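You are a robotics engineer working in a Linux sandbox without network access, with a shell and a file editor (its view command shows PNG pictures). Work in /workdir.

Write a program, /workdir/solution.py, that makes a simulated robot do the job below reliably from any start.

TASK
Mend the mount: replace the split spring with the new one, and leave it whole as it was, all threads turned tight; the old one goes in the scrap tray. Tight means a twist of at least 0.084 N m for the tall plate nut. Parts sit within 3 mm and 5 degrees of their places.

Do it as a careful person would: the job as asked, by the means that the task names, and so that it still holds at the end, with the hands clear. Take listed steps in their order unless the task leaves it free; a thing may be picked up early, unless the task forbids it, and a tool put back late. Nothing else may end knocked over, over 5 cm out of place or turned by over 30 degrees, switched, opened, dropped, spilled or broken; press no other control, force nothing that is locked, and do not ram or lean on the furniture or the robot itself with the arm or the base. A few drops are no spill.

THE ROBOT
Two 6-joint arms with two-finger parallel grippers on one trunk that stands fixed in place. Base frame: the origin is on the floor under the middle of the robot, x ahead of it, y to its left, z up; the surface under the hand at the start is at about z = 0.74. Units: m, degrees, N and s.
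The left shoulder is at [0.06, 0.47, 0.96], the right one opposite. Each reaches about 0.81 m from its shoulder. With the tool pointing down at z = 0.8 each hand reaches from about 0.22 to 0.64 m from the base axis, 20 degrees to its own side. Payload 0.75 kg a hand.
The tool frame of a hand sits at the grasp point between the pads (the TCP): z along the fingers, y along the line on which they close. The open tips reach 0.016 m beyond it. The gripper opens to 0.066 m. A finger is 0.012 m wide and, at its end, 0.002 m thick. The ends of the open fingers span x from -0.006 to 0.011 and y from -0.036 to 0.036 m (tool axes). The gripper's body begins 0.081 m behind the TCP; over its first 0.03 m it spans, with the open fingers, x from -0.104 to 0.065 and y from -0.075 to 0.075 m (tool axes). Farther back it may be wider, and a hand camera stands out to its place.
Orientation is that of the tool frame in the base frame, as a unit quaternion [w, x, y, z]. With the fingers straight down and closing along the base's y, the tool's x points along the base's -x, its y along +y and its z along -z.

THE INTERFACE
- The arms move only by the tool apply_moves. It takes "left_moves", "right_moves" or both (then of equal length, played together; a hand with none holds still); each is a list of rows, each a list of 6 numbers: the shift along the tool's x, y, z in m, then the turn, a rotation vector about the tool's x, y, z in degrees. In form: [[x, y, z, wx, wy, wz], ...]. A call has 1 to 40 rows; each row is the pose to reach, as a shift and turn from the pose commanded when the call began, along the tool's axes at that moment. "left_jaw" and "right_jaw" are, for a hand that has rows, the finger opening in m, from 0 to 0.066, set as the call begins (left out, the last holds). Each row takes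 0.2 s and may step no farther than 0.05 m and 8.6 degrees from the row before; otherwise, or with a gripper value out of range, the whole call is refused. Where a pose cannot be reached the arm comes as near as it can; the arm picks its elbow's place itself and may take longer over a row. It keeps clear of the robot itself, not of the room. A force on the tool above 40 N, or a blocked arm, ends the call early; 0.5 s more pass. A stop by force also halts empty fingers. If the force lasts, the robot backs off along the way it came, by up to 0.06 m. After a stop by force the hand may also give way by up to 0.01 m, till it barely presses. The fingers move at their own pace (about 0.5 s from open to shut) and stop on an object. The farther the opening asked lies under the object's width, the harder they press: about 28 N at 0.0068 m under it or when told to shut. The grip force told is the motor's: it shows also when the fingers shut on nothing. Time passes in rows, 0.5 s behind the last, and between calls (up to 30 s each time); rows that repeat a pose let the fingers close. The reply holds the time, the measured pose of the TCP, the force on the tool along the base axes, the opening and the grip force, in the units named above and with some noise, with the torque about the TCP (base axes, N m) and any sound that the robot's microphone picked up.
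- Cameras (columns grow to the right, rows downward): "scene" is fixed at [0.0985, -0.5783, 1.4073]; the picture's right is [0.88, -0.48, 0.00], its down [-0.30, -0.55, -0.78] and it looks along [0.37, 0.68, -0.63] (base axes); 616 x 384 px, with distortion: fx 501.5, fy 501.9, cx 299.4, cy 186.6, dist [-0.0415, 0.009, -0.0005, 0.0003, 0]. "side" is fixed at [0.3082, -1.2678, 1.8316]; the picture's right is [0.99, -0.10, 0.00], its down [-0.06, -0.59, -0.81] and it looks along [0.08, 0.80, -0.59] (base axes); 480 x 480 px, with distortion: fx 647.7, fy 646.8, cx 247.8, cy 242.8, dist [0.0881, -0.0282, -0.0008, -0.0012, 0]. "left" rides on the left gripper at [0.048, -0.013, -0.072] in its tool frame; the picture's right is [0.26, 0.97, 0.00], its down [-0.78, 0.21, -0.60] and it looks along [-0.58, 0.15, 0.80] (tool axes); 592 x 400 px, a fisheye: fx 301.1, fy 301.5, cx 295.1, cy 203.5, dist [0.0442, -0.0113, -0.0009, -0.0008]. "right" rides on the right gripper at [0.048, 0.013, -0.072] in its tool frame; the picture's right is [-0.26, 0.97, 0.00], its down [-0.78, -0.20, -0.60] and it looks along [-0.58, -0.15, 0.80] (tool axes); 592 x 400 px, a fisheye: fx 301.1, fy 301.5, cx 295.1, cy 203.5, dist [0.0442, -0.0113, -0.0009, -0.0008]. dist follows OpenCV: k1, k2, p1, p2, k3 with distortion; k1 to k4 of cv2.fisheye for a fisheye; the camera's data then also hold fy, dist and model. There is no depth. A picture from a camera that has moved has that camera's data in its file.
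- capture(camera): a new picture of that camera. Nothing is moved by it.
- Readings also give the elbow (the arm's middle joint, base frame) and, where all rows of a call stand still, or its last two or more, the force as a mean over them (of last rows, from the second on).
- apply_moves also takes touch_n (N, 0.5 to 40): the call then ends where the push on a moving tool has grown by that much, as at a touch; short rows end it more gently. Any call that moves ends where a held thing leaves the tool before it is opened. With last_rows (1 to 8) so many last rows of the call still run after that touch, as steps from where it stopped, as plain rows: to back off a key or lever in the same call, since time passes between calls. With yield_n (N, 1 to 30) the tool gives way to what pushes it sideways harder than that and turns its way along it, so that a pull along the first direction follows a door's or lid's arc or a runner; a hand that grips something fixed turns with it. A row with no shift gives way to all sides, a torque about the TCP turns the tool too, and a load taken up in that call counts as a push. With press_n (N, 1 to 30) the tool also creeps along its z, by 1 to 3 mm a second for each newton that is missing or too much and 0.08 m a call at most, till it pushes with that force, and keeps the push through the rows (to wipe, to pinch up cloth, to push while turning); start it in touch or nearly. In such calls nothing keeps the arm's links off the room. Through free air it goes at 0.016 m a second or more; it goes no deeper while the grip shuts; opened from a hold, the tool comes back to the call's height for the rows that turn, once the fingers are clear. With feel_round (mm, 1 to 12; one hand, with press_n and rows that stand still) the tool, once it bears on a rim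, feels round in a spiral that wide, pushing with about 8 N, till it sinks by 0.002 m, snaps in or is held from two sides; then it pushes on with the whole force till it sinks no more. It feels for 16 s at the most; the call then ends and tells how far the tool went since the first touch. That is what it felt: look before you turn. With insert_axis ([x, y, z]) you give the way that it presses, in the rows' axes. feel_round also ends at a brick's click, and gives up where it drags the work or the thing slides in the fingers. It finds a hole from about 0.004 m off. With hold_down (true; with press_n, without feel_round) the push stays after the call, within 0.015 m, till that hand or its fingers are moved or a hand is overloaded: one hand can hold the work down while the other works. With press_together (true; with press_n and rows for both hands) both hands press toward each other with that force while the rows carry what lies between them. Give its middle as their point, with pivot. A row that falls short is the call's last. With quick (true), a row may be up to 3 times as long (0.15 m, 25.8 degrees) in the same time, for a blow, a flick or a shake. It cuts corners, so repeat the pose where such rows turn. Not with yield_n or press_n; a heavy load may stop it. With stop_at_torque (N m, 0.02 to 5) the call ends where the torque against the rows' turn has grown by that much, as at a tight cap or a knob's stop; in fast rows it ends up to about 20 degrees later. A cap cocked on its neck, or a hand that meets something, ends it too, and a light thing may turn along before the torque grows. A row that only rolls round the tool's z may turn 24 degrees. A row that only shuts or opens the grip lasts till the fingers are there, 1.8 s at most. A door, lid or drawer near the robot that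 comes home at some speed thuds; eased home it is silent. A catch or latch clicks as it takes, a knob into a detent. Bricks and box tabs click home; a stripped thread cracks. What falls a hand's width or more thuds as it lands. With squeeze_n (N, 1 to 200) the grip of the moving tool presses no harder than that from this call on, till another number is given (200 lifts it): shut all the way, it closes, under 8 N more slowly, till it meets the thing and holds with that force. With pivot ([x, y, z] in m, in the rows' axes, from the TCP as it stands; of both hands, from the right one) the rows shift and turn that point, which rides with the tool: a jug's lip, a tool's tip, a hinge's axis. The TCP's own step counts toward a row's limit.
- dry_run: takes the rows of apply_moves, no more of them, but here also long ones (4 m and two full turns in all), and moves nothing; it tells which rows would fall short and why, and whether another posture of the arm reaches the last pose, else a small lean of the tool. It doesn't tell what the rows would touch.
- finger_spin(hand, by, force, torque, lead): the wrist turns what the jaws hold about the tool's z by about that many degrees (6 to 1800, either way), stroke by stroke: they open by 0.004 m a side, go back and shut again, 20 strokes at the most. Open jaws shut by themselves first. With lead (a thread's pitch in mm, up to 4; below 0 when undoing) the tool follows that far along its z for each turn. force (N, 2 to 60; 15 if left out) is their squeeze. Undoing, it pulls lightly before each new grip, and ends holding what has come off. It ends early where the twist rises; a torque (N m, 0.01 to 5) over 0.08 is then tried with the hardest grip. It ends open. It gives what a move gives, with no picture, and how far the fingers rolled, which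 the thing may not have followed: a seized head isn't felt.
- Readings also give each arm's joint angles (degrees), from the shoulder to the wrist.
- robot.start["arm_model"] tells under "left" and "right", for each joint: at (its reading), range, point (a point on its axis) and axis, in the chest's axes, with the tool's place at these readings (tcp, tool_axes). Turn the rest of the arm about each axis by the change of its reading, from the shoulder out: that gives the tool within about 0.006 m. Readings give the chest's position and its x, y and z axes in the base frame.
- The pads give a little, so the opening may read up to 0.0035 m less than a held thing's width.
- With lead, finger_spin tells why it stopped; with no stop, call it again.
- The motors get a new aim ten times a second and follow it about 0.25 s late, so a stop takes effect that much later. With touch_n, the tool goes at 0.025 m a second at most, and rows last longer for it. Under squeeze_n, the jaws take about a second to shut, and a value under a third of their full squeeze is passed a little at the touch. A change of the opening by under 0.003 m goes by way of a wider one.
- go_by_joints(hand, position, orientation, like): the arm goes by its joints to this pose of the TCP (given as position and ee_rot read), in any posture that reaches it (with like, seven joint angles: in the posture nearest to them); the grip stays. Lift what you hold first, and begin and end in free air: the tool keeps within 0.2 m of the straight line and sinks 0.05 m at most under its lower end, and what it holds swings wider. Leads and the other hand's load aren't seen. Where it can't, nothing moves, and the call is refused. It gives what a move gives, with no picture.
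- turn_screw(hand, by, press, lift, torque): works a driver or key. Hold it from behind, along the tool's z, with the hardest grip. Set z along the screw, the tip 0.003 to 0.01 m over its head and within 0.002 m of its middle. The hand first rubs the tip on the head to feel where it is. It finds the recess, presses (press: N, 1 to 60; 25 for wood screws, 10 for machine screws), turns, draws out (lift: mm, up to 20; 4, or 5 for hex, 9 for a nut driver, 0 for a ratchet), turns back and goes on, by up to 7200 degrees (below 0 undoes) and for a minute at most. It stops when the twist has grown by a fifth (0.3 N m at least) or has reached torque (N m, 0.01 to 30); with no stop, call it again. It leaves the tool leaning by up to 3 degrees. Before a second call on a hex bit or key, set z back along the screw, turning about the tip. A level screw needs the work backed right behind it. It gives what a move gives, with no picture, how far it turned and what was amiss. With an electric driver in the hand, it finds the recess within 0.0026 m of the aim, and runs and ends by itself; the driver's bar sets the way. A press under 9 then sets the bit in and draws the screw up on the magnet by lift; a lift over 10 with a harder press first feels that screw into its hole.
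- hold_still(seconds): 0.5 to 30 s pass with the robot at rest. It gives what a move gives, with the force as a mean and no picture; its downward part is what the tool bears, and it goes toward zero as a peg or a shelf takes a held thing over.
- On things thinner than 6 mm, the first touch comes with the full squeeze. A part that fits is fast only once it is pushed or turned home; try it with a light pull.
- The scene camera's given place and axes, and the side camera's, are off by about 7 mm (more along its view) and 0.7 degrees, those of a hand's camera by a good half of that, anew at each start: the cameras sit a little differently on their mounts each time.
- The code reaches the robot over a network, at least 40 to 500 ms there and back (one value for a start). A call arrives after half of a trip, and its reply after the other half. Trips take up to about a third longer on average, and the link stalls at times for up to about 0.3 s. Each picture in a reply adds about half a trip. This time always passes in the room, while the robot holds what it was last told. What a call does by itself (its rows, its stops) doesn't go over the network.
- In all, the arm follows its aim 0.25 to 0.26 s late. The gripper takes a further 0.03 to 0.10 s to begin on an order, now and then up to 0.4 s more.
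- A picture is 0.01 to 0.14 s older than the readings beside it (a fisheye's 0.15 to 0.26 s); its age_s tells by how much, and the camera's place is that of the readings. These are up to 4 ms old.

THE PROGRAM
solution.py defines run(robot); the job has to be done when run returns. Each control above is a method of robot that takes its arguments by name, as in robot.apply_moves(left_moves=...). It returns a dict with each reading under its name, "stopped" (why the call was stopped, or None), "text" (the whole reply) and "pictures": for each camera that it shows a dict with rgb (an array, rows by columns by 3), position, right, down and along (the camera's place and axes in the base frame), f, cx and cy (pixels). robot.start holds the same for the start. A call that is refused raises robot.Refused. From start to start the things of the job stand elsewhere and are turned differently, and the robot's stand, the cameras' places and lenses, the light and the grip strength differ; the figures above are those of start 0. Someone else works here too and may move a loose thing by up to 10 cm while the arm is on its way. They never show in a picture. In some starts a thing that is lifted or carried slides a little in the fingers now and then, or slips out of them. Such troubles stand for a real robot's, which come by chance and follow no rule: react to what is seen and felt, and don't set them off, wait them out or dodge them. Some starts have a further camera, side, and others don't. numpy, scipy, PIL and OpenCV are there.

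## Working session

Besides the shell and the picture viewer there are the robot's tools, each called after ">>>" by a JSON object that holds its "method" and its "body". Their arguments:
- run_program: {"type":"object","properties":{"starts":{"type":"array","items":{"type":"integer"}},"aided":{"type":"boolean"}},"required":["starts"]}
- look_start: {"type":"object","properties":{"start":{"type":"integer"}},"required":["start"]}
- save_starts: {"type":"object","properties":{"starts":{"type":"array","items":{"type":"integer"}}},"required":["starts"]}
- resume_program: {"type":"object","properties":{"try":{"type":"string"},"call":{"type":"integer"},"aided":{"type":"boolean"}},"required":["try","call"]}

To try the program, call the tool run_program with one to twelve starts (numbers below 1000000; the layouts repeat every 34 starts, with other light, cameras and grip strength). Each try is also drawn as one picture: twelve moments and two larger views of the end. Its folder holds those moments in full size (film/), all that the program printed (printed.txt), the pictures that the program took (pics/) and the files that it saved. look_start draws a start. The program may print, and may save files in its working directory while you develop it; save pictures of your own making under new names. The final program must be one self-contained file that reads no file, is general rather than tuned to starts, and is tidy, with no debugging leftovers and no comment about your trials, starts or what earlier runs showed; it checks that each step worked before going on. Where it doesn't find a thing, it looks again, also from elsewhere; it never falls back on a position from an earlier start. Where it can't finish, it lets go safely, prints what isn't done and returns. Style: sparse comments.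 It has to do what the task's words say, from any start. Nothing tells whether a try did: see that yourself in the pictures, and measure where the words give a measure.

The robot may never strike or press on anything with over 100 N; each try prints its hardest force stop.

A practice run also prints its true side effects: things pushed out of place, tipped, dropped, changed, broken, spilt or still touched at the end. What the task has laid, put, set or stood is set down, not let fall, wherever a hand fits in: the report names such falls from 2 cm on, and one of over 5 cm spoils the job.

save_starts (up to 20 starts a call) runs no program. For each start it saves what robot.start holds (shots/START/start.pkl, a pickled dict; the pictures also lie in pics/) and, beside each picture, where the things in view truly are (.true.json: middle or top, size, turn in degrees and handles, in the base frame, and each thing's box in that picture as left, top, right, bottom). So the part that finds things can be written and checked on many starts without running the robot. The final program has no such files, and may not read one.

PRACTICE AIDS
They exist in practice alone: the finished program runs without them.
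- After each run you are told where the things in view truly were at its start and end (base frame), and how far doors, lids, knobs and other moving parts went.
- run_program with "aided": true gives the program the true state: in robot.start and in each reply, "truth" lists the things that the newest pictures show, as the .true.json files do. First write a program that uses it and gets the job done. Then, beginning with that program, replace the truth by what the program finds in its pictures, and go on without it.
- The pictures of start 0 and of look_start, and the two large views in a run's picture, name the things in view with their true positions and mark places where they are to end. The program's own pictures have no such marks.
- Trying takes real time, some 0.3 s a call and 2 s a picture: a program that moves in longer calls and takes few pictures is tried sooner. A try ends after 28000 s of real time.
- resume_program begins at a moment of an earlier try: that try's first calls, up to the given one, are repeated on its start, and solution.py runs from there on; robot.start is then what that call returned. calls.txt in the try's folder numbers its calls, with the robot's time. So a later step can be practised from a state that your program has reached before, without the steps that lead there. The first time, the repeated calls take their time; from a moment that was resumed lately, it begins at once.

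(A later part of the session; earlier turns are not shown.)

```bash
cd /workdir; cat src/a_geometry.py src/b_model.py src/c_vision.py
```

```text
"""Replace the split spring of the rocker mount.

Lengths are in mm and angles in degrees; poses are 4 x 4 matrices. The world frame is that
of the mount: origin on the board under the middle of the spring, y along the spring, z up.
"""
import cv2
import numpy as np
from scipy.spatial.transform import Rotation

UP = np.array([0.0, 0.0, 1.0])
DOWN = np.diag([-1.0, 1.0, -1.0])


class Trouble(Exception):
    """A step could not be done."""


class Dropped(Trouble):
    """The part in hand has left the fingers."""


# ---------------------------------------------------------------- geometry

def rot(vector):
    return Rotation.from_rotvec(np.asarray(vector, float), degrees=True).as_matrix()


def rotvec(matrix):
    return Rotation.from_matrix(matrix).as_rotvec(degrees=True)


def pose(position=(0, 0, 0), rotation=np.eye(3)):
    T = np.eye(4)
    T[:3, :3], T[:3, 3] = rotation, position
    return T


def flat(x, y, z, yaw=0.0):
    return pose((x, y, z), rot(UP * yaw))


def inv(T):
    return pose(-T[:3, :3].T @ T[:3, 3], T[:3, :3].T)


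def carry(T, points):
    return np.asarray(points, float) @ T[:3, :3].T + T[:3, 3]


def nudged(T, step):
    """T shifted by step[:3] and turned about its own origin by step[3:], in the outer axes."""
    step = np.asarray(step, float)
    return pose(T[:3, 3] + step[:3], rot(step[3:]) @ T[:3, :3])


def raised(T, height):
    return pose(T[:3, 3] + UP * height, T[:3, :3])


def at_height(T, z):
    return raised(T, z - T[2, 3])


def levelled(T, z):
    return flat(T[0, 3], T[1, 3], z, yaw_of(T))


def gap(A, B):
    """The step that nudges A onto B."""
    return np.r_[B[:3, 3] - A[:3, 3], rotvec(B[:3, :3] @ A[:3, :3].T)]


def yaw_of(T):
    return np.degrees(np.arctan2(T[1, 0], T[0, 0]))


def wrap(angle, period=360.0):
    return (angle + period / 2) % period - period / 2


def norm(v):
    return np.linalg.norm(v, axis=-1)


# ---------------------------------------------------------------- what the things look like

COLOURS = dict(green=(112, 146, 122), wood=(186, 146, 98), rail=(88, 70, 68), steel=(135, 137, 140),
               brass=(140, 118, 45), black=(38, 38, 46), red=(190, 45, 35), bore=(58, 50, 16), hole=(56, 62, 58))
TABLE, TRAY_FLOOR, REST_TOP, BASE_TOP, RAIL_TOP, STUD_TOP = -11.0, 4.0, 9.0, 16.6, 46.0, 66.0
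SHEET, NUT_HEIGHT, PITCH = 6.0, 11.0, 1.25
STUDS = [(x, y) for y in (-46.0, 46.0) for x in (-20.0, 20.0)]


def shades(rgb):
    """Brightness and two colour contrasts, on a log scale so that the light matters little."""
    r, g, b = np.moveaxis(np.log(np.asarray(rgb, np.float32) + 15), -1, 0)
    return np.stack([(r + g + b) * 0.117, (r - g) * 1.8, ((r + g) / 2 - b) * 1.1], -1)


def box(half_x, half_y, x=0.0, y=0.0):
    return np.array([[-1, -1], [1, -1], [1, 1], [-1, 1]]) * [half_x, half_y] + np.array([x, y], float)


def polygon(sides, radius, x=0.0, y=0.0):
    a = np.arange(sides) * 2 * np.pi / sides
    return np.c_[np.cos(a), np.sin(a)] * radius + [x, y]


class Prism:
    """An upright convex prism, with points sampled along its (rounded) edges."""

    def __init__(self, stuff, outline, bottom, top, rounding=0.0, spacing=3.0):
        self.stuff, self.shade, self.rounding = stuff, shades(COLOURS[stuff]), rounding
        side = np.roll(outline, -1, 0) - outline
        out = np.c_[side[:, 1], -side[:, 0]] / norm(side)[:, None]
        self.faces = np.vstack([np.c_[out, np.zeros(len(out))], UP, -UP])
        self.offsets = np.r_[(out * outline).sum(1), top, -bottom]
        mitre = out + np.roll(out, 1, 0)
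        corners = outline - rounding * mitre / (mitre * out).sum(1)[:, None]
        levels = (top - rounding, bottom) if top - bottom > 1 else (top,)
        edges = [(np.r_[a, z], np.r_[b, z]) for z in levels for a, b in zip(corners, np.roll(corners, -1, 0))]
        edges += [(np.r_[a, levels[0]], np.r_[a, levels[-1]]) for a in corners if len(corners) <= 6 and len(levels) > 1]
        points, tangents = [], []
        for a, b in edges:
            n = max(1, int(norm(b - a) / spacing))
            points.append(a + (b - a) * (np.arange(n)[:, None] + 0.5) / n)
            tangents.append(np.tile((b - a) / norm(b - a), (n, 1)))
        self.points, self.tangents = np.vstack(points), np.vstack(tangents)

    def hit(self, origin, rays):
        """The distance along each ray to the prism; infinite where it misses."""
        slope = rays @ self.faces.T
        t = (self.offsets - self.faces @ origin) / np.where(abs(slope) < 1e-9, 1e-9, slope)
        enter, leave = np.where(slope < 0, t, 0).max(1), np.where(slope >= 0, t, np.inf).min(1)
        return np.where((enter < leave) & (enter > 0), enter, np.inf)

    def top_over(self, points):
        """The prism's height at these points; minus infinity beside it."""
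        inside = (points @ self.faces[:-2].T < self.offsets[:-2]).all(-1)
        return np.where(inside, self.offsets[-2], -np.inf)


class Body:
    """A rigid thing. Its origin is the middle of its underside; a gripper closes along its y."""

    def __init__(self, name, prisms, place=np.eye(4), size=None, period=180.0):
        self.name, self.prisms, self.pose = name, prisms, place
        self.size, self.period = np.array(size, float), period

    def footprint(self, margins=(0, 0)):
        """A grid of points over its underside, widened by the margins."""
        x, y = np.meshgrid(*[np.linspace(-half, half, int(half / 3) + 2) for half in self.size[:2] / 2 + margins])
        return np.c_[x.ravel(), y.ravel(), np.zeros(x.size)]


def make_mount():
    prisms = [Prism('wood', box(84.5, 109.3), 0, BASE_TOP),
              Prism('rail', box(79.8, 15.8, 0, -46), BASE_TOP, RAIL_TOP, 1.0),
              Prism('rail', box(61.8, 12.8, 0, 46), BASE_TOP, RAIL_TOP, 1.0),
              Prism('rail', box(17.7, 17, 0, 75), BASE_TOP, 36.4, 1.0)]
    prisms += [Prism('steel', polygon(6, 5.4, s * x, y), RAIL_TOP, RAIL_TOP + 4, 0, 2)
               for x, y in ((68, -46), (53, 46)) for s in (-1, 1)]
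    prisms += [Prism('steel', polygon(12, 4, x, y), RAIL_TOP, STUD_TOP - 1) for x, y in STUDS]
    return Body('mount', prisms, size=(170, 220, BASE_TOP), period=360.0)


def make_board():
    prisms = [Prism('green', box(170, 370, 15, 0), TABLE, 0, 0, 1e3)]
    prisms += [Prism('wood', box(3.5, 44.5, x, -240), 0, REST_TOP, 0, 1e3) for x in (-29, -1, 81, 109)]
    return Body('board', prisms)


def make_sheet(name, stuff, length, width, place):
    # The sides of bright steel mirror what is around them, so only its top has an outline.
    prisms = [Prism(stuff, box(length / 2, width / 2), SHEET - 0.1 if stuff == 'steel' else 0, SHEET, 0, 2.5)]
    if name == 'plate':
        prisms += [Prism('hole', polygon(24, 4.9, x), SHEET, SHEET + 0.05) for x in (-20, 20)]
    return Body(name, prisms, place, (length, width, SHEET))


def make_nut(place):
    prisms = [Prism('brass', polygon(6, 7.5), 0, NUT_HEIGHT, 0.3, 1.2),
              Prism('bore', polygon(20, 4.2), NUT_HEIGHT, NUT_HEIGHT + 0.05)]
    return Body('nut', prisms, place, (15, 13, NUT_HEIGHT), 60.0)


def make_tray(place):
    prisms = [Prism('red', box(72, 82), 0, TRAY_FLOOR, 0, 1e3)]
    for s in (-1, 1):
        prisms += [Prism('red', wall, 0, 28, 1, 5) for wall in (box(2, 84, 73 * s, 0), box(74, 2, 0, 83 * s))]
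    return Body('tray', prisms, place, (150, 170, 28))


# A finger in the tool frame, with y counted outward from its pad: convex pieces and sharp edges.
FINGER_PIECES = [
    [(-2.5, 0, 16.3), (8.6, 0, 16.3), (8.6, 2.4, 16.3), (-2.5, 2.4, 16.3),
     (19.5, 0, -39), (19.5, 25, -39), (-22, 5, -39), (-22, 25, -39)],
    [(19.5, 0, -39), (23, 20, -41), (23, 120, -41), (-40, 10, -70), (-40, 120, -70), (-20, 5, -36), (-20, 120, -36),
     (24, 0, -62), (26, 120, -62)]]
FINGER_EDGES = [((8.85, 3.15, 14), (14.61, 14.8, -14), 24), ((-2.07, 0.35, 14), (-17.99, 4.74, -30), 30),
                ((4.5, 0.22, 16.24), (-2.5, 0.22, 15.94), 10)]
TIP = 16.1


# ---------------------------------------------------------------- seeing

def sample(image, uv, border=cv2.BORDER_REPLICATE):
    uv = np.asarray(uv, np.float32)
    return cv2.remap(image, uv[..., 0], uv[..., 1], cv2.INTER_LINEAR, borderMode=border)


def profiles(image, uv, normals, steps):
    """The image across each edge point, averaged a little along the edge."""
    along = np.c_[-normals[:, 1], normals[:, 0]]
    line = uv[:, None] + steps[None, :, None] * normals[:, None]
    return sum(sample(image, line + k * along[:, None]) for k in (-1.5, -0.5, 0.5, 1.5)) / 4


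def summit(values, steps):
    """Where each row peaks, between samples, and how high (0 for a peak at the row's end)."""
    best = values.argmax(1)
    j, rows = best.clip(1, len(steps) - 2), np.arange(len(best))
    a, b, c = values[rows, j - 1], values[rows, j], values[rows, j + 1]
    part = np.clip(0.5 * (a - c) / np.minimum(a - 2 * b + c, -1e-6), -1, 1)
    return steps[j] + (steps[1] - steps[0]) * part, np.where(best == j, b, 0)


class View:
    """A hand camera's picture. tool is the hand's pose in the world, eye the camera's in the hand."""

    def __init__(self, picture, tool, eye, opening):
        self.rgb = picture['rgb'].astype(np.float32)
        self.shades = shades(cv2.GaussianBlur(self.rgb, (0, 0), 0.6))
        self.focal, self.centre = np.array([picture['f'], picture['fy']]), np.array([picture['cx'], picture['cy']])
        self.lens = np.r_[picture['dist'][::-1], 1.0]
        self.tool, self.eye, self.opening = tool, eye, opening
        self.clear = self.unhidden()

    def place(self, tool, arm):
        """Take the picture as made from this pose of the arm's hand."""
        self.tool = tool
        if arm.held:
            arm.held.pose = tool @ arm.grip

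    def pixels(self, q):
        r = np.hypot(q[..., 0], q[..., 1]) + 1e-9
        angle = np.arctan2(r, q[..., 2])
        return q[..., :2] * (angle * np.polyval(self.lens, angle ** 2) / r)[..., None] * self.focal + self.centre

    def project(self, points):
        return self.pixels(carry(inv(self.tool @ self.eye), points))

    def rays(self, uv):
        xy = (uv - self.centre) / self.focal
        angle = d = norm(xy) + 1e-9
        for _ in range(6):
            angle = d / np.polyval(self.lens, angle ** 2)
        return np.c_[xy * (np.sin(angle) / d)[:, None], np.cos(angle)] @ (self.tool @ self.eye)[:3, :3].T

    def unhidden(self):
        """1 where the picture shows the scene, 0 on the fingers and at its rim."""
        clear = np.zeros(self.rgb.shape[:2], np.uint8)
        cv2.circle(clear, tuple(int(c) for c in self.centre), 330, 1, -1)
        clear[[0, -1]] = clear[:, [0, -1]] = 0
        part = np.linspace(0, 1, 12)[None, :, None]
        for side in (-1, 1):
            for piece in FINGER_PIECES:
                q = carry(inv(self.eye), (np.array(piece) + [0, self.opening / 2, 0]) * [1, side, 1])
                hull = cv2.convexHull((q[:, :2] / np.maximum(q[:, 2:], 0.5)).astype(np.float32))[:, 0]
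                hull = np.c_[hull, np.ones(len(hull))]
                hull /= norm(hull)[:, None]
                rim = (hull[:, None] * (1 - part) + np.roll(hull, -1, 0)[:, None] * part).reshape(-1, 3)
                cv2.fillPoly(clear, [self.pixels(rim).round().astype(np.int32)], 0)
        return cv2.erode(clear, np.ones((7, 7), np.uint8)).astype(np.float32)

    def hide(self, body):
        uv = self.project(carry(body.pose, body.footprint((2, 2))))
        cv2.fillConvexPoly(self.clear, cv2.convexHull(uv.round().astype(np.int32)), 0)

    def shows(self, uv):
        return sample(self.clear, uv[None], cv2.BORDER_CONSTANT)[0] > 0.99

    def cast(self, bodies, uv):
        """The number of the prism that each pixel shows (-1 for none) and its distance."""
        origin, rays = (self.tool @ self.eye)[:3, 3], self.rays(uv)
        depth = np.array([prism.hit(carry(inv(b.pose), origin), rays @ b.pose[:3, :3])
                          for b in bodies for prism in b.prisms])
        return np.where(np.isfinite(depth.min(0)), depth.argmin(0), -1), depth.min(0)

    def outline(self, bodies, wanted):
        """The points of the wanted bodies' edges that show against another material."""
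        prisms = [(b, prism) for b in bodies for prism in b.prisms]
        own = np.concatenate([np.full(len(p.points), k) for k, (b, p) in enumerate(prisms) if b in wanted])
        points = np.vstack([carry(b.pose, p.points) for b, p in prisms if b in wanted])
        tangents = np.vstack([p.tangents @ b.pose[:3, :3].T for b, p in prisms if b in wanted])
        uv = self.project(points)
        along = (self.project(points + 0.1 * tangents) - uv) * 10
        distance = norm(points - (self.tool @ self.eye)[:3, 3])
        keep = self.shows(uv) & (norm(along) * distance > 0.3 * self.focal[0])
        own, points, uv, along, distance = (a[keep] for a in (own, points, uv, along, distance))
        normals = np.c_[along[:, 1], -along[:, 0]] / norm(along)[:, None]
        rounding = np.array([p.rounding for _, p in prisms])[own]
        bulge = rounding * self.focal[0] / distance
        aside = (bulge + 1.8)[:, None] * normals
        seen, depth = self.cast(bodies, np.vstack([uv + aside, uv - aside, uv]))
        ahead, behind, _ = seen.reshape(3, -1)
        flip = ahead == own
        normals[flip] *= -1
        inner, outer = np.where(flip, ahead, behind), np.where(flip, behind, ahead)
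        shade = np.array([p.shade for _, p in prisms])
        contrast = shade[outer] - shade[own]
        keep = (inner == own) & (outer >= 0) & (norm(contrast) > 0.1)
        keep &= depth.reshape(3, -1)[2] > distance - 2.5 * rounding - 3
        owner = np.array([bodies.index(b) for b, _ in prisms])[own]
        return [a[keep] for a in (owner, points, uv + bulge[:, None] * normals, normals, contrast)]

    def edge_offsets(self, uv, normals, contrast, reach):
        """How far along its normal each edge truly lies, and how much that counts.

        The edge is picked by colour, and placed by brightness where that shows a sharp step.
        """
        steps = np.arange(-reach - 1.5, reach + 1.51, 0.5)
        line = profiles(self.shades, uv, normals, steps)
        unit = contrast / norm(contrast)[:, None] ** 2
        rough, match = summit(((line[:, 6:] - line[:, :-6]) * unit[:, None]).sum(-1), steps[3:-3])
        steps = np.arange(-2.25, 2.3, 0.25)
        line = profiles(self.rgb, uv + rough[:, None] * normals, normals, steps)
        fine, sharp = summit(norm(line[:, 6:] - line[:, :-6]), steps[3:-3])
        offsets = rough + fine * (sharp > 6)
        found = (match > 0.25) & self.shows(uv + offsets[:, None] * normals)
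        return offsets, found * np.where(sharp > 6, 1.0, min(1.0, (reach / 10) ** 2))

    def fit(self, bodies, slack, tool_slack=None, held=None, reaches=(12, 8, 5, 3, 3)):
        """Move the tool and the bodies till their edges lie on the picture's.

        slack gives, for each body whose edges count, how far it may shift and turn in its own
        axes (None: it is fixed). Returns each body's count of matched and of visible points.
        """
        movers = [b for b in slack if slack[b] is not None]
        spread = np.concatenate([tool_slack or [1e-4] * 6] + [slack[b] for b in movers])
        moved = np.zeros(len(spread))
        for reach in reaches:
            owner, points, uv, normals, contrast = self.outline(bodies, slack)
            if not len(uv):
                return {b: (0, 0) for b in slack}
            offsets, found = self.edge_offsets(uv, normals, contrast, reach)
            plain = self.project(points)
            slope = np.stack([((self.project(points + 0.1 * e) - plain) * normals).sum(1) * 10 for e in np.eye(3)], 1)

            def rates(T):
                local = slope @ T[:3, :3]
                return np.c_[local, np.radians(np.cross(carry(inv(T), points), local))]

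            A = np.hstack([-rates(self.tool)] + [rates(b.pose) * (owner == bodies.index(b))[:, None] for b in movers])
            step = np.zeros(len(spread))
            for scale in np.geomspace(reach / 2, reach / 6, 8):
                weight = found / (1 + ((offsets - A @ step) / scale) ** 2) / (2 * scale) ** 2
                step = np.linalg.solve(A.T @ (A * weight[:, None]) + np.diag(spread ** -2.0),
                                       A.T @ (weight * offsets) - moved / spread ** 2)
            moved += step
            grip = inv(self.tool) @ held.pose if held else None
            self.tool = self.tool @ pose(step[:3], rot(step[3:6]))
            if held:
                held.pose = self.tool @ grip
            for b, s in zip(movers, step[6:].reshape(-1, 6)):
                b.pose = b.pose @ pose(s[:3], rot(s[3:]))
        matched = (found > 0) & (abs(offsets - A @ step) < 1.5)
        return {b: (int(matched[owner == bodies.index(b)].sum()), int((owner == bodies.index(b)).sum())) for b in slack}

    def likely_places(self, body, middle, radius, level=0.0, count=4):
        """Where a patch of the body's colour and outline lies on that level, the best first."""
        stuff, (length, width, height) = body.prisms[0].stuff, body.size
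        palette = shades(list(COLOURS.values())[:-2])
        image = shades(cv2.GaussianBlur(self.rgb, (0, 0), 1.0))
        alike = norm(image[:, :, None] - palette).argmin(2) == list(COLOURS).index(stuff)
        cell = max(1.0, width / 24)
        axis = np.arange(-radius - length, radius + length, cell)
        x, y = np.meshgrid(axis + middle[0], axis + middle[1])
        uv = self.project(np.stack([x, y, np.full_like(x, level + 0.7 * height)], -1))
        known = sample(self.clear, uv, cv2.BORDER_CONSTANT)
        alike = sample(alike.astype(np.float32), uv) * known
        n = int(0.8 * length / cell + 0.4 * width / cell) + 4
        u, v = np.meshgrid(np.arange(-n, n + 1) * cell, np.arange(-n, n + 1) * cell)
        yaws = np.arange(0, 180, 4.0 if width > 100 else 7.5) if body.period > 60 else [0.0]
        scores = []
        for a in np.radians(yaws):
            beyond = np.maximum(abs(u * np.cos(a) + v * np.sin(a)) - length / 2,
                                abs(v * np.cos(a) - u * np.sin(a)) - width / 2)
            shares = []
            for region in (beyond < 0, (beyond > cell) & (beyond < 5 * cell)):
                kernel = (region / region.sum()).astype(np.float32)
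                shares.append(cv2.filter2D(alike, -1, kernel) / np.maximum(cv2.filter2D(known, -1, kernel), 0.6))
            scores.append(shares[0] - shares[1])
        best, turn = np.max(scores, 0), np.argmax(scores, 0)
        best[np.hypot(x - middle[0], y - middle[1]) > radius] = 0
        places = []
        while len(places) < count and best.max() > 0.2:
            k = np.unravel_index(best.argmax(), best.shape)
            places.append(flat(x[k], y[k], level, yaws[turn[k]]))
            best[np.hypot(x - x[k], y - y[k]) < 0.6 * width] = 0
        return places


def find_eye(picture, side):
    """The camera's pose in the tool frame, from the edges of the wide open fingers."""
    s = 1 if side == 'right' else -1
    axes = np.array([[-0.2563 * s, 0.9666, 0], [-0.7759, -0.2055 * s, -0.5964], [-0.5765, -0.1531 * s, 0.8026]]).T
    nominal = pose((48.25, 12.87 * s, -72.8), Rotation.from_matrix(axes).as_matrix())
    view = View(picture, np.eye(4), nominal, 66.0)
    points, tangents, inside = [], [], []
    for mirror in np.array([[1, -1, 1], [1, 1, 1]]):
        for a, b, n in FINGER_EDGES:
            points.append((np.linspace(a, b, n) + [0, 33, 0]) * mirror)
            tangents.append(np.tile(np.subtract(b, a) * mirror * 0.01, (n, 1)))
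            inside.append(np.tile(np.array([3, 34, -2]) * mirror, (n, 1)))
    points, tangents, inside = np.vstack(points), np.vstack(tangents), np.vstack(inside)
    uv = view.project(points)
    normals = (view.project(points + tangents) - uv)[:, ::-1] * [1, -1]
    normals *= (np.sign(((uv - view.project(inside)) * normals).sum(1)) / norm(normals))[:, None]
    grey = view.rgb.mean(2)
    soft = np.log(cv2.GaussianBlur(grey, (0, 0), 1.5) + 20)
    shifts = np.mgrid[-11:12, -11:12, -13:14].reshape(3, -1).T
    trial = view.project(points[None] - shifts[:, None])
    rise = sample(cv2.Sobel(soft, -1, 1, 0), trial) * normals[:, 0] + sample(cv2.Sobel(soft, -1, 0, 1), trial) * normals[:, 1]
    x = np.r_[shifts[rise.clip(-1, 1.5).mean(1).argmax()], 0.0, 0.0, 0.0]

    def across(x):
        view.eye = nudged(nominal, x)
        return (view.project(points) * normals).sum(1)

    prior = np.array([4, 4, 4, 0.3, 0.3, 0.3]) ** -2.0
    for reach in (5, 5, 3, 2, 2, 2):
        A = np.stack([across(x + 0.01 * e) - across(x) for e in np.eye(6)], 1) / 0.01
        uv = view.project(points)
        steps = np.arange(-reach - 1.5, reach + 1.51, 0.5)
        line = profiles(np.log(grey + 20), uv, normals, steps)
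        rough, contrast = summit(line[:, 6:] - line[:, :-6], steps[3:-3])
        steps = np.arange(-2.25, 2.3, 0.25)
        line = profiles(grey, uv + rough[:, None] * normals, normals, steps)
        fine, sharp = summit(line[:, 6:] - line[:, :-6], steps[3:-3])
        weight = ((contrast > 0.2) & (sharp > 6)) / (1 + ((rough + fine) * 5 / reach) ** 2) / 0.3 ** 2
        x += np.linalg.solve(A.T @ (A * weight[:, None]) + np.diag(prior), A.T @ (weight * (rough + fine)) - prior * x)
    return nudged(nominal, x)
```

```bash
cd /workdir; cat src/d_arm.py; cat dbg.py dev.py exp1.py mk.sh sec.sh load.py ed.py
```

```text
# ---------------------------------------------------------------- one arm

JOINTS = [0, 1, 3, 4, 5, 6]
PLAY = np.array([0.33, 1.7, 0.5, 0.3, 0.3, 0.3])      # what a joint's command gains before it overcomes friction
JITTER = np.array([0.03, 0.05, 0.1, 0.1, 0.1, 0.1])
SAG = np.array([0.0, 1.2, 0.5, 0.0, 0.0, 0.0])
STRETCH = 600.0                                        # shoulder to wrist, with the elbow still a little bent


class Arm:
    """Moves a hand to poses in the world, allowing for friction and for the errors of its readings."""

    def __init__(self, robot, side):
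        self.robot, self.side = robot, side
        model, chest = robot.start['arm_model'][side], np.array(robot.start['chest position'])
        self.zero = np.array(model['at'])[JOINTS]
        self.points = (np.array(model['point'])[JOINTS] + chest) * 1e3
        self.axes = np.array(model['axis'])[JOINTS]
        self.axes /= norm(self.axes)[:, None]
        self.first = pose((np.array(model['tcp']) + chest) * 1e3,
                          Rotation.from_matrix(np.transpose(model['tool_axes'])).as_matrix())
        self.signs = np.r_[np.ones(5), np.sign(self.axes[5] @ self.first[:3, 2])]
        self.axes, self.zero = self.axes * self.signs[:, None], self.zero * self.signs
        self.hand_length = norm(self.first[:3, 3] - self.points[4])
        self.note(robot.start)
        self.command, self.taken = self.q - SAG, PLAY / 2
        self.eye, self.held, self.grip = None, None, None
        self.pairs, self.heading, self.anchor = [], np.eye(3), (np.eye(4), np.eye(4))

    def forward(self, q):
        """The tool's pose by the readings at these joint angles, and its rates per degree."""
        T, points, axes = np.eye(4), [], []
        for point, axis, angle in zip(self.points, self.axes, q - self.zero):
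            points.append(carry(T, point))
            axes.append(T[:3, :3] @ axis)
            R = rot(axis * angle)
            T = T @ pose(point - R @ point, R)
        T = T @ self.first
        return T, np.hstack([np.radians(np.cross(axes, T[:3, 3] - points)), axes]).T

    def solve(self, target, q):
        weight = np.array([1, 1, 1, 0.7, 0.7, 0.7])
        for _ in range(20):
            T, J = self.forward(q)
            A, error = J * weight[:, None], gap(T, target) * weight
            step = np.linalg.solve(A.T @ A + 1e-4 * np.eye(6), A.T @ error)
            if q[2] + step[2] < 16:
                step = np.linalg.lstsq(A * [1, 1, 0, 1, 1, 1], error, rcond=None)[0]
                step[2] = 16 - q[2]
            q = q + step * min(1.0, 15 / (abs(step).max() + 1e-9))
            if abs(step).max() < 0.005:
                break
        return q

    def note(self, reply):
        """Take in the readings of a reply."""
        self.reply = reply
        w, x, y, z = reply[self.side + '_ee_rot']
        self.reading = pose(np.array(reply[self.side + '_position']) * 1e3, Rotation.from_quat([x, y, z, w]).as_matrix())
        self.opening = reply[self.side + '_gripper_width'] * 1e3
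        self.bearing = reply[self.side + '_force'][2]
        q = np.array(reply[self.side + '_joint angles'])[JOINTS] * self.signs
        T, J = self.forward(q)
        weight = 1 / np.array([0.1, 0.1, 0.1, 0.06, 0.06, 0.06])
        A = J * weight[:, None]
        self.q = q + np.linalg.solve(A.T @ A + np.eye(6) / 0.05 ** 2, A.T @ (gap(T, self.reading) * weight))

    def to_world(self, T):
        read, seen = self.anchor
        return pose(seen[:3, 3] + self.heading @ (T[:3, 3] - read[:3, 3]), seen[:3, :3] @ read[:3, :3].T @ T[:3, :3])

    def to_reading(self, T):
        read, seen = self.anchor
        return pose(read[:3, 3] + self.heading.T @ (T[:3, 3] - seen[:3, 3]), read[:3, :3] @ seen[:3, :3].T @ T[:3, :3])

    @property
    def tool(self):
        return self.to_world(self.reading)

    def seen_at(self, tool, by_mount=True):
        """Tie the readings to the pose that a picture has shown."""
        self.anchor = (self.reading, tool)
        if by_mount and all(norm(tool[:2, 3] - b) > 30 for _, b in self.pairs):
            self.pairs.append((self.reading[:2, 3], tool[:2, 3]))
        if self.pairs:
            read, seen = (np.array(side) @ [1, 1j] for side in zip(*self.pairs))
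            turn = np.vdot(read - read.mean(), seen - seen.mean())
            turn += 3000 * np.exp(1j * np.radians(yaw_of(tool @ inv(self.reading))))
            self.heading = rot(UP * np.degrees(np.angle(turn)))

    def shift_world(self, T):
        self.anchor, self.heading, self.pairs = (self.anchor[0], T @ self.anchor[1]), T[:3, :3] @ self.heading, []

    def stretch(self, tool):
        """How far the wrist would be from the shoulder."""
        return norm(carry(self.to_reading(tool), (0, 0, -self.hand_length)) - self.points[1])

    def send(self, commands, jaw=None, **options):
        """Play joint commands, a row each. Returns why the arm stopped, if it did."""
        if jaw is not None:
            options[self.side + '_jaw'] = jaw / 1e3
        for k in range(0, len(commands), 40):
            origin = inv(self.forward(self.command)[0])
            steps = [origin @ self.forward(c)[0] for c in commands[k:k + 40]]
            rows = [np.r_[T[:3, 3] / 1e3, rotvec(T[:3, :3])].tolist() for T in steps]
            self.note(self.robot.apply_moves(**{self.side + '_moves': rows}, **options))
            for c in commands[k:k + 40]:
                self.command, self.taken = c, np.clip(self.taken + c - self.command, 0, PLAY)
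            stopped = self.reply['stopped']
            if stopped:
                if 'measured' in stopped:
                    self.command = self.q
                else:
                    self.command = min(commands, key=lambda c: norm(c + SAG - self.q))
                    self.command = np.r_[self.command[:5], self.q[5]]
                self.taken = np.clip(self.command - self.q + SAG + PLAY / 2, 0, PLAY)
            if self.held and jaw is None and self.opening < self.held.size[1] - 4:
                raise Dropped(f'the {self.held.name} slipped out of the fingers')
            if stopped:
                return stopped

    def relax(self):
        """Take the strain out of the joints."""
        self.send([self.q - SAG] * 2)
        self.taken = PLAY / 2

    def move(self, *targets, pace=25.0, **options):
        """Go through the targets along straight lines, by pace mm a row."""
        T, q, taken, commands = self.tool, self.q, self.taken, []
        base = self.command - self.q - self.taken
        for target in targets:
            turn = self.roll_for(target) - q[5]
            if abs(turn) < 90:
                turn = 0.0
            way = gap(T, target @ flat(0, 0, 0, -turn))
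            n = int(max(norm(way[:3]) / pace, (norm(way[3:]) + abs(turn)) / 6)) + 1
            for k in range(1, n + 1):
                aim = self.solve(self.to_reading(nudged(T, way * k / n) @ flat(0, 0, 0, turn * k / n)), q)
                q, taken = aim, np.clip(taken + 6 * (aim - q), 0, PLAY)
                commands.append(base + q + taken)
            T = target
        return self.send(commands, **options)

    def trim(self, target, **options):
        """One small step to the target, by those joints that will follow it most surely."""
        weight = np.array([1, 1, 0.6, 0.3, 0.3, 0.5])
        A = self.forward(self.q)[1] * weight[:, None]
        error = gap(self.reading, self.to_reading(target)) * weight
        choices = []
        for used in np.ndindex(*[2] * 6):
            step = np.linalg.lstsq(A * used, error, rcond=None)[0] * used
            play = np.where(step > 0, PLAY - self.taken, -self.taken) * used
            doubt = norm(A.T) * (JITTER * used + 0.25 * abs(play) + 0.05 * abs(step))
            choices.append((norm(A @ step - error) ** 2 + norm(doubt) ** 2, step, play))
        _, step, play = min(choices, key=lambda c: c[0])
        n = int(max(norm(error[:3]) / 4, norm(step) / 5)) + 1
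        before, taken = self.q, self.taken
        stopped = self.send([self.command + 0.9 * play + step * (k + 1) / n for k in range(n)], **options)
        went = self.q - before
        self.taken = np.where(abs(went) > 0.08, (went > 0) * PLAY, np.clip(taken + 0.9 * play + step, 0, PLAY))
        return stopped

    def settle(self, target, across=0.7, height=1.3, tries=6):
        """Trim till the tool lies that near to the target."""
        for _ in range(tries):
            error = gap(self.tool, target)
            if norm(error[:2]) < across and abs(error[2]) < height and norm(error[3:]) < 3:
                return True
            self.trim(target)
        return False

    def touch_down(self, target, lowest=10.0):
        """Go down to the target, and on till the tool bears on something. False if it never does."""
        free = min(self.bearing, 3.0)
        self.move(target, pace=3)
        while self.bearing < free + 5 and not self.reply['stopped']:
            if self.tool[2, 3] < target[2, 3] - lowest:
                return False
            self.move(at_height(target, self.tool[2, 3] - 3), pace=3)
        return True

    def roll_for(self, target):
        """The last joint's angle at this pose."""
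        turn = yaw_of(inv(self.tool) @ target)
        return wrap(self.solve(self.to_reading(target), self.q + np.eye(6)[5] * turn)[5])

    def resync(self):
        """Make the commanded pose known again; the hand must be in free air."""
        T = self.forward(self.command)[0]
        x, y, z, w = Rotation.from_matrix(T[:3, :3]).as_quat()
        self.note(self.robot.go_by_joints(hand=self.side, position=(T[:3, 3] / 1e3).tolist(), orientation=[w, x, y, z],
                                          like=self.reply[self.side + '_joint angles']))
        self.taken = np.clip(self.command - self.q + SAG + PLAY / 2, 0, PLAY)

    def roll(self, angle, pace=23.0, **options):
        """Set the fingers, then turn the last joint alone; clockwise from above is positive."""
        n = int(np.ceil(abs(angle) / pace))
        return self.send([self.command + np.eye(6)[5] * a for a in np.linspace(0, angle, n + 1)], **options)

    def jaws(self, opening, rows=1, **options):
        self.send([self.command] * rows, jaw=opening, **options)

    def view(self):
        picture = self.robot.capture(camera=self.side)['pictures'][self.side]
        return View(picture, self.tool, self.eye, self.opening)


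def overlay(view, bodies, wanted=None, k=2):
    im = cv2.resize(view.rgb.astype(np.uint8), None, fx=k, fy=k, interpolation=cv2.INTER_CUBIC)
    owner, points, uv, normals, contrast = view.outline(bodies, wanted or [b for b in bodies if b.name != 'board'])
    if len(uv):
        off, found = view.edge_offsets(uv, normals, contrast, 3)
        for u, o, f in zip(uv, off, found):
            cv2.circle(im, tuple(((u + .5) * k - .5).round().astype(int).tolist()), 1, (0, 255, 255) if f > .5 and abs(o) < .9 else (255, 0, 255), -1)
    return im
import pickle, time, traceback
np.set_printoptions(suppress=True, linewidth=220, precision=1)
LOG = []
CUR = {'depth': 0}
TRACE = open('trace.txt', 'w', buffering=1)
def tr(*a): print(' ' * CUR['depth'], *a, file=TRACE)
class Spy:
    def __init__(s, robot): s.r = robot; s.start = robot.start; s.Refused = robot.Refused; s.n = 0; s.t = 0
    def __getattr__(s, name):
        f = getattr(s.r, name)
        def g(**kw):
            r = f(**kw); s.n += 1; s.t = r.get('time_s', s.t)
            LOG.append(('call', s.n, name, kw, {k: v for k, v in r.items() if k != 'pictures' or name == 'capture'}))
            if name != 'capture':
                extra = [l for l in r['text'].split('\n') if not l.startswith(('left_', 'right_', 'chest', 'time_s', 'stops so far', 'stopped in')) and 'joints allow' not in l]
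                if extra or r['stopped']: tr('!!#%d %s t=%s stopped=%s | %s' % (s.n, name, r.get('time_s'), (r['stopped'] or '')[:110], ' / '.join(extra)[:200]))
            return r
        return g
def wrap_method(cls, name):
    def deco(f):
        old = getattr(cls, name)
        setattr(cls, name, lambda self, *a, **k: f(old, self, *a, **k))
    return deco
def state(arm):
    r, s = arm.reply, arm.side
    T = arm.tool @ arm.grip if arm.held else arm.tool @ pose((0, 0, TIP))
    return '%s %s%s y%.1f q6 %.0f lag %.1f o%.1f/%.0f Fz%.0f T%.2f' % (s[0], 'H' if arm.held else 't', T[:3, 3], yaw_of(T), arm.q[5], arm.command[5] - arm.q[5], arm.opening, r[s + '_gripper_force'], r[s + '_force'][2], r[s + '_ft_torque'][2])
@wrap_method(Arm, 'send')
def _(old, arm, commands, **k):
    c0, q0, t0 = arm.command, arm.q, arm.taken
    r = old(arm, commands, **k)
    LOG.append(('send', arm.robot.n, arm.side, c0, q0, t0, np.array(commands), arm.q, arm.taken, r, k, arm.held.name if arm.held else None))
    import sys
    tr('#%d' % arm.robot.n, sys._getframe(2).f_code.co_name, state(arm))
    return r
@wrap_method(View, 'fit')
def _(old, view, *a, **k):
    r = old(view, *a, **k)
    if len(r) > 2: view.score = r
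    return r
@wrap_method(Job, 'look')
def _(old, job, arm, *a, **k):
    T = arm.tool; g = arm.grip; pre = {b: b.pose for b in job.nuts if job.parts[b] is ON_STUD and norm(b.pose[:2, 3] - T[:2, 3]) < 10}
    r = old(job, arm, *a, **k); view, seen = r
    tr('#%d LOOK' % job.robot.n, 'corr', gap(T, view.tool), ' '.join('%s%d/%d' % (b.name[:2], *s) for b, s in view.score.items() if s[1] > 14 and (b in (job.mount, *a, *pre))) + ('' if job.mount in seen else ' NOMOUNT'),
       ('grip%s %s G%s H%s' % ('' if arm.held in seen else ' UNSEEN', gap(g, arm.grip)[[0, 2, 4]], arm.grip[[0, 2], 3], arm.held.pose[:3, 3])) if arm.held else '', *['nutz %.2f>%.2f dyaw %.0f' % (p[2, 3], b.pose[2, 3], gap(p, b.pose)[5]) for b, p in pre.items()])
    LOG.append(('look', job.robot.n, arm.side, T, view.tool, arm.eye, arm.opening, [(b.name, b.pose) for b in job.bodies], arm.grip, job.bodies.index(arm.held) if arm.held else None))
    cv2.imwrite('look_%04d.jpg' % job.robot.n, overlay(view, job.bodies)[..., ::-1])
    return r
def short(x):
    if isinstance(x, Body): return '%s%s' % (x.name, x.pose[:3, 3].round())
    if isinstance(x, Arm): return x.side
    if isinstance(x, np.ndarray) and x.shape == (4, 4): return str(x[:3, 3].round())
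    if isinstance(x, tuple): return '(' + ', '.join(short(y) for y in x) + ')'
    return '%.1f' % x if isinstance(x, float) else str(x)[:30]
for name in [n for n in vars(Job) if callable(vars(Job)[n]) and n not in ('__init__', 'look', 'effort', 'placing', 'rest', 'make_way', 'rise', 'travel', 'steps', 'take_over', 'let_go', 'spot', 'regrip', 'other', 'ground', 'check_grip', 'persist', 'stroke', 'parking')]:
    def make(name):
        def f(old, job, *a, **k):
            tr('>', name, short(a), 't=%.0f' % job.robot.t); CUR['depth'] += 1
            try: r = old(job, *a, **k)
            finally: CUR['depth'] -= 1
            if r is not None: tr('<', name, short(r))
            return r
        return f
    wrap_method(Job, name)(make(name))
STARTS = {0: [0.3075, 0.1739, 1.0794, 0.2695, -0.104, 1.0837], 1: [0.3587, 0.2122, 1.0124, 0.2586, -0.1285, 1.0969], 2: [0.3036, 0.1818, 1.0687, 0.3422, -0.0811, 1.0302], 3: [0.2659, 0.1144, 1.0789, 0.3388, -0.0974, 1.0328], 4: [0.2722, 0.0965, 1.0754, 0.3378, -0.0985, 0.9707], 5: [0.3229, 0.1432, 0.9924, 0.3272, -0.1316, 1.0204], 6: [0.3201, 0.1487, 1.0129, 0.2691, -0.105, 1.0673], 7: [0.2997, 0.1877, 1.0957, 0.2771, -0.0778, 1.0586], 8: [0.2636, 0.1199, 1.0686, 0.3792, -0.1721, 0.9989], 9: [0.3295, 0.1262, 1.0269, 0.3355, -0.1075, 1.0218], 10: [0.3109, 0.1672, 1.0612, 0.2733, -0.0921, 1.0542], 11: [0.2668, 0.1122, 1.0631, 0.2672, -0.1088, 1.0638], 12: [0.3134, 0.1639, 1.0791, 0.3897, -0.1451, 0.9698], 13: [0.3631, 0.2064, 1.0154, 0.3437, -0.0766, 1.036], 14: [0.3031, 0.1817, 1.0714, 0.2712, -0.0986, 1.062], 15: [0.3619, 0.2075, 1.0181, 0.3825, -0.1637, 0.9708], 16: [0.3195, 0.15, 1.0325, 0.2705, -0.1004, 1.077], 17: [0.3082, 0.1741, 1.0959, 0.3228, -0.1438, 1.059], 18: [0.271, 0.1002, 1.0828, 0.3329, -0.1164, 1.0421], 19: [0.3605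, 0.2106, 1.0456, 0.2619, -0.1202, 1.0877], 20: [0.4183, 0.2886, 1.0449, 0.3468, -0.0618, 1.0114], 21: [0.3665, 0.1998, 1.0065, 0.3293, -0.1254, 1.0021], 22: [0.3315, 0.1206, 0.9984, 0.3153, -0.1594, 1.0423], 23: [0.2944, 0.1956, 1.1012, 0.3918, -0.1404, 0.9706], 24: [0.3096, 0.1697, 1.0554, 0.2711, -0.0984, 1.0724], 25: [0.3856, 0.285, 1.0608, 0.3509, -0.0231, 0.9693], 26: [0.3113, 0.1668, 1.0494, 0.3428, -0.0815, 1.01], 27: [0.3938, 0.2042, 1.0102, 0.347, -0.0627, 1.0356], 28: [0.3274, 0.1323, 1.0291, 0.3975, -0.1231, 0.97], 29: [0.3325, 0.1174, 1.0202, 0.3279, -0.1301, 1.0559], 30: [0.3102, 0.1701, 1.0956, 0.3765, -0.179, 0.9989], 31: [0.3518, 0.2251, 1.0399, 0.3457, -0.0663, 1.0163], 32: [0.3862, 0.1569, 0.9708, 0.3847, -0.1598, 0.9714], 33: [0.3754, 0.2719, 1.0608, 0.3485, -0.0538, 1.0064]}
def start_id(robot):
    p = np.r_[robot.start['left_position'], robot.start['right_position']]
    return min(STARTS, key=lambda k: norm(p - STARTS[k]))
final_run = run
def run(robot):
    spy = Spy(robot)
    try: experiment(spy); print('done', spy.n, spy.t)
    except Trouble as e: print('Trouble', e, spy.n, spy.t); tr(traceback.format_exc())
    except Exception as e: print(traceback.format_exc()[-600:]); tr(traceback.format_exc())
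    finally: pickle.dump((LOG, {k: v for k, v in robot.start.items()}), open('log.pkl', 'wb'))
def experiment(robot):
    final_run(robot)
#!/bin/bash
cd /workdir; cat src/*.py dbg.py dev.py "$@" > solution.py; python -c "import ast;ast.parse(open('solution.py').read())"
#!/bin/bash
# sec.sh run name k : k-th top-level section of that name
awk -v n="$2" -v k="$3" '/^ > /{ if ($2==n) {c++; on=(c==k)} else on=0 } on' runs/$1/trace.txt | grep -vE '> (plan|close_on|lift|parking)|< (close_on|parking)' | sed -E 's/^ +//; s/  +/ /g; s/\[ /[/g; s/ lag / l/; s/ (ne|tr)[0-9]+\/[0-9]+//g' | cut -c1-${4:-170}
import sys,pickle,glob; sys.path.insert(0,'/workdir')
exec(''.join(open(f).read() for f in sorted(glob.glob('/workdir/src/*.py'))+['/workdir/dbg.py']))
from tools import *
np.set_printoptions(suppress=True,linewidth=220,precision=2)
class Fake:
    def __init__(s,st): s.start=st
def getlog(run):
    LOG,st=pickle.load(open(f'/workdir/runs/{run}/log.pkl','rb')); return LOG,st,{l[1]:l for l in LOG if l[0]=='call'}
def getview(LOG,calls,n):
    l=[l for l in LOG if l[0]=='look' and l[1]==n][0]
    _,n,side,T,tool,eye,opening,poses,grip,held=l
    return View(calls[n][4]['pictures'][side],tool,eye,opening),poses,grip,held,T
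def getjob(st,poses,held=None):
    job=Job(Fake(st))
    for b,(name,p) in zip(job.bodies,poses): b.pose=p
    return job,(job.bodies[held] if held else None)
def sub(path, a, b):
    path='/workdir/'+path
    s=open(path).read(); assert s.count(a)==1,(path,s.count(a),a); open(path,'w').write(s.replace(a,b))
def between(path, a, b, new):
    path='/workdir/'+path
    s=open(path).read(); assert s.count(a)==1,(path,s.count(a),a); i=s.index(a); j=s.index(b,i); open(path,'w').write(s[:i]+new+s[j:])
J='src/e_job.py'; A='src/d_arm.py'; V='src/c_vision.py'; M='src/b_model.py'; G='src/a_geometry.py'
```

```bash
cd /workdir; for s in 5 6 13; do echo == $s; cat runs/013_start$s/printed.txt | head -5 | cut -c1-200; done; ./sec.sh 013_start6 scrap 1 190 | tail -50
```

```text
== 5
Stopped: the tray was not found. Not done: scrapping the split spring; fitting the new spring; fitting a plate; fitting a plate; screwing on a nut; screwing on a nut; screwing on a nut; screwing on a 
there is no room for the split spring
done 318 693.5
== 6
Stopped: the tray was not found. Not done: scrapping the split spring; fitting the new spring; fitting a plate; fitting a plate; screwing on a nut; screwing on a nut; screwing on a nut; screwing on a 
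done 326 702.0
== 13
Stopped: the tray was not found. Not done: scrapping the split spring; fitting the new spring; fitting a plate; fitting a plate; screwing on a nut; screwing on a nut; screwing on a nut; screwing on a 
done 322 658.4
> scrap (split spring[0. 0. 46.]) t=610
> fetch (split spring[0. 0. 46.], [-14. 269. 4.]) t=610
> pick (split spring[0. 0. 46.], [-14. 269. 4.]) t=610
< plan (12.2, left, [5. 0. 14.])
> reach_for (left, split spring[0. 0. 46.], [5. 0. 14.]) t=610
#288 move l t[-119.9 133.4 101.9] y92.0 q6 37 l0.0 o34.1/0 Fz-7 T0.00
#289 move l t[-2.1 2.6 97.9] y-89.9 q6 -133 l-0.1 o66.1/0 Fz-1 T0.00
#290 LOOK corr [0.9 -2. 0.2 -0.9 0.7 -2.5] mo222/298 sp118/135 
#291 move l t[1.7 1.4 72.1] y-90.2 q6 -135 l-0.3 o66.1/0 Fz4 T0.00
#292 LOOK corr [0.4 0.4 -0.7 0.2 -0.1 0.3] mo209/271 sp102/120 
#293 move l t[1.1 2.7 55.1] y-90.1 q6 -135 l0.0 o66.1/0 Fz3 T-0.01
#294 move l t[0.2 3.3 43.4] y-90.1 q6 -135 l0.1 o66.1/0 Fz4 T0.01
< reach_for True
#295 jaws l t[0.3 3.1 43. ] y-90.1 q6 -135 l0.1 o57.3/33 Fz6 T-0.03
< pick left
#296 move l H[-0.9 0.7 50.1] y90.0 q6 -135 l0.1 o57.3/33 Fz-9 T0.08
#297 move l H[-0.6 0.3 61.6] y90.0 q6 -135 l0.3 o57.3/32 Fz-4 T0.03
#298 move l H[0.6 0.1 70.4] y89.9 q6 -135 l-0.1 o57.3/33 Fz-6 T0.02
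#299 move l H[0.2 1.4 103.3] y89.8 q6 -135 l-0.2 o57.3/33 Fz-7 T-0.01
< fetch left
#300 move l H[-7.5 269.6 113.6] y91.4 q6 -108 l0.2 o57.3/33 Fz-3 T-0.04
#301 LOOK corr [0. -0. 0. -0. -0. 0.] NOMOUNT grip [-0.2 0. -0.4] G[3.5 14.1] H[-7.6 269.8 113.5]
> identify (left, <<run_path>.View object at 0x7, tray[-15. 272. -0.], 130) t=639
< identify False
> search (tray[-15. 272. -0.], [<<run_path>.Arm object at 0x7) t=639
#302 move l H[-109.1 272.3 156.9] y-0.5 q6 -35 l0.2 o57.3/34 Fz-1 T0.00
#303 LOOK corr [-1.3 -1.7 2.4 -0.3 -0.5 0.9] mo126/196 grip [0. -0.1 0.4] G[3.5 14. ] H[-110.4 270.4 159.4]
> identify (left, <<run_path>.View object at 0x7, tray[-15. 272. -0.], 140) t=644
< identify False
#304 move l H[-107.7 329.9 177.9] y-0.2 q6 -25 l0.4 o57.3/32 Fz-2 T-0.02
#305 LOOK corr [0.6 -0.4 1.1 -0.6 -0.3 -0.1] mo115/180 grip [-6. -0.3 10.3] G[-2.5 13.7] H[-101. 329.2 179.4]
> identify (left, <<run_path>.View object at 0x7, tray[-13. 271. -0.], 200) t=648
< identify False
#306 move l H[-104.9 181.2 168.7] y-2.8 q6 -44 l-0.3 o57.3/34 Fz-2 T-0.09
#307 LOOK corr [-1.5 0.1 -2. 1. 0.7 0. ] mo199/274 grip [6.1 0.4 -10.4] G[3.6 14. ] H[-112.7 181.7 166.5]
> identify (left, <<run_path>.View object at 0x7, tray[-14. 270. -0.], 200) t=652
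< identify False
#308 move l H[-186.2 270.4 182.8] y-0.1 q6 -44 l0.2 o57.3/33 Fz0 T0.06
#309 LOOK corr [-2.9 1.7 1.5 -0.1 -0.5 -0.1] mo83/128 grip [-0.2 -0.1 0.2] G[3.4 14. ] H[-188.9 272. 184.3]
> identify (left, <<run_path>.View object at 0x7, tray[-14. 270. -0.], 250) t=657
< identify False
#310 move l H[-168.3 331.5 251.5] y-0.5 q6 -29 l-0.1 o57.3/33 Fz-6 T-0.07
#311 LOOK corr [-0.8 -4. 1.3 -0.8 -0.4 -0.5] mo212/316 grip [-0. -0.1 10.5] G[3.4 13.9] H[-169. 327.2 252.8]
> identify (left, <<run_path>.View object at 0x7, tray[-13. 271. -0.], 450) t=660
< identify False
#312 move l H[-168.7 172.2 252.3] y-2.2 q6 -51 l-0.5 o57.3/33 Fz-5 T0.00
#313 LOOK corr [-0.5 3.8 -0.1 1.2 1. -0.2] mo167/210 grip [-5.9 -0.6 -11.3] G[-2.5 13.3] H[-163.5 176.3 252.8]
> identify (left, <<run_path>.View object at 0x7, tray[-14. 271. -0.], 450) t=666
< identify False
```

```bash
cd /workdir; python - <<'E'
import cv2, numpy as np
ims=[cv2.resize(cv2.imread(f'runs/013_start6/look_{n:04d}.jpg'),None,fx=.6,fy=.6,interpolation=cv2.INTER_AREA) for n in (301,303,305,311)]
cv2.imwrite('tmp/a.jpg',np.vstack([np.hstack(ims[:2]),np.hstack(ims[2:])]))
E
python - <<'E'
import json
for s in (6,5,13):
    d=json.load(open(f'/workdir/shots/{s}/pics/000_scene.true.json'))
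    print(str(d)[:1800] if s==6 else '')
E
```

```text
{'time_s': 0.0, 'things': [{'name': 'spring', 'centre': [0.54, -0.22, 0.763], 'size': [0.123, 0.058, 0.006], 'yaw': -90.0, 'tilt': 0, 'foot_top_z': [0.76, 0.766], 'box': [369, 282, 449, 342]}, {'name': 'thick clamp plate', 'centre': [0.445, 0.066, 0.806], 'size': [0.024, 0.058, 0.006], 'yaw': -90.0, 'tilt': 0, 'foot_top_z': [0.803, 0.809], 'box': [266, 208, 299, 220]}, {'name': 'thick clamp plate', 'centre': [0.445, -0.026, 0.806], 'size': [0.024, 0.058, 0.006], 'yaw': -90.0, 'tilt': 0, 'foot_top_z': [0.803, 0.809], 'box': [281, 230, 318, 243]}, {'name': 'tall plate nut', 'centre': [0.425, 0.066, 0.814], 'size': [0.013, 0.015, 0.011], 'yaw': -90.0, 'tilt': 0, 'foot_top_z': [0.809, 0.82], 'box': [267, 206, 276, 215]}, {'name': 'tall plate nut', 'centre': [0.465, 0.066, 0.814], 'size': [0.013, 0.015, 0.011], 'yaw': -90.0, 'tilt': 0, 'foot_top_z': [0.809, 0.82], 'box': [288, 203, 296, 212]}, {'name': 'tall plate nut', 'centre': [0.425, -0.026, 0.814], 'size': [0.013, 0.015, 0.011], 'yaw': -90.0, 'tilt': 0, 'foot_top_z': [0.809, 0.82], 'box': [284, 228, 293, 238]}, {'name': 'tall plate nut', 'centre': [0.465, -0.026, 0.814], 'size': [0.013, 0.015, 0.011], 'yaw': -90.0, 'tilt': 0, 'foot_top_z': [0.809, 0.82], 'box': [306, 225, 315, 234]}, {'name': 'split spring', 'centre': [0.445, 0.02, 0.8], 'size': [0.123, 0.058, 0.006], 'yaw': -90.0, 'tilt': 0, 'foot_top_z': [0.797, 0.803], 'box': [265, 214, 319, 247]}, {'name': 'scrap', 'top': [0.42, 0.27, 0.755], 'size': [0.164, 0.144], 'yaw': -90.0}, {'name': 'scrap tray', 'centre': [0.42, 0.27, 0.765], 'size': [0.17, 0.15, 0.028], 'yaw': -90.0, 'tilt': 0, 'foot_top_z': [0.751, 0.779], 'box': [202, 171, 285, 219]}, {'name': 'rocker spring mount', 'centre': [0.445, 0.02, 0.784], 'size':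 [0.22, 0.17, 0.066], 'yaw': -90.0, 'tilt': 0, 'foo
```

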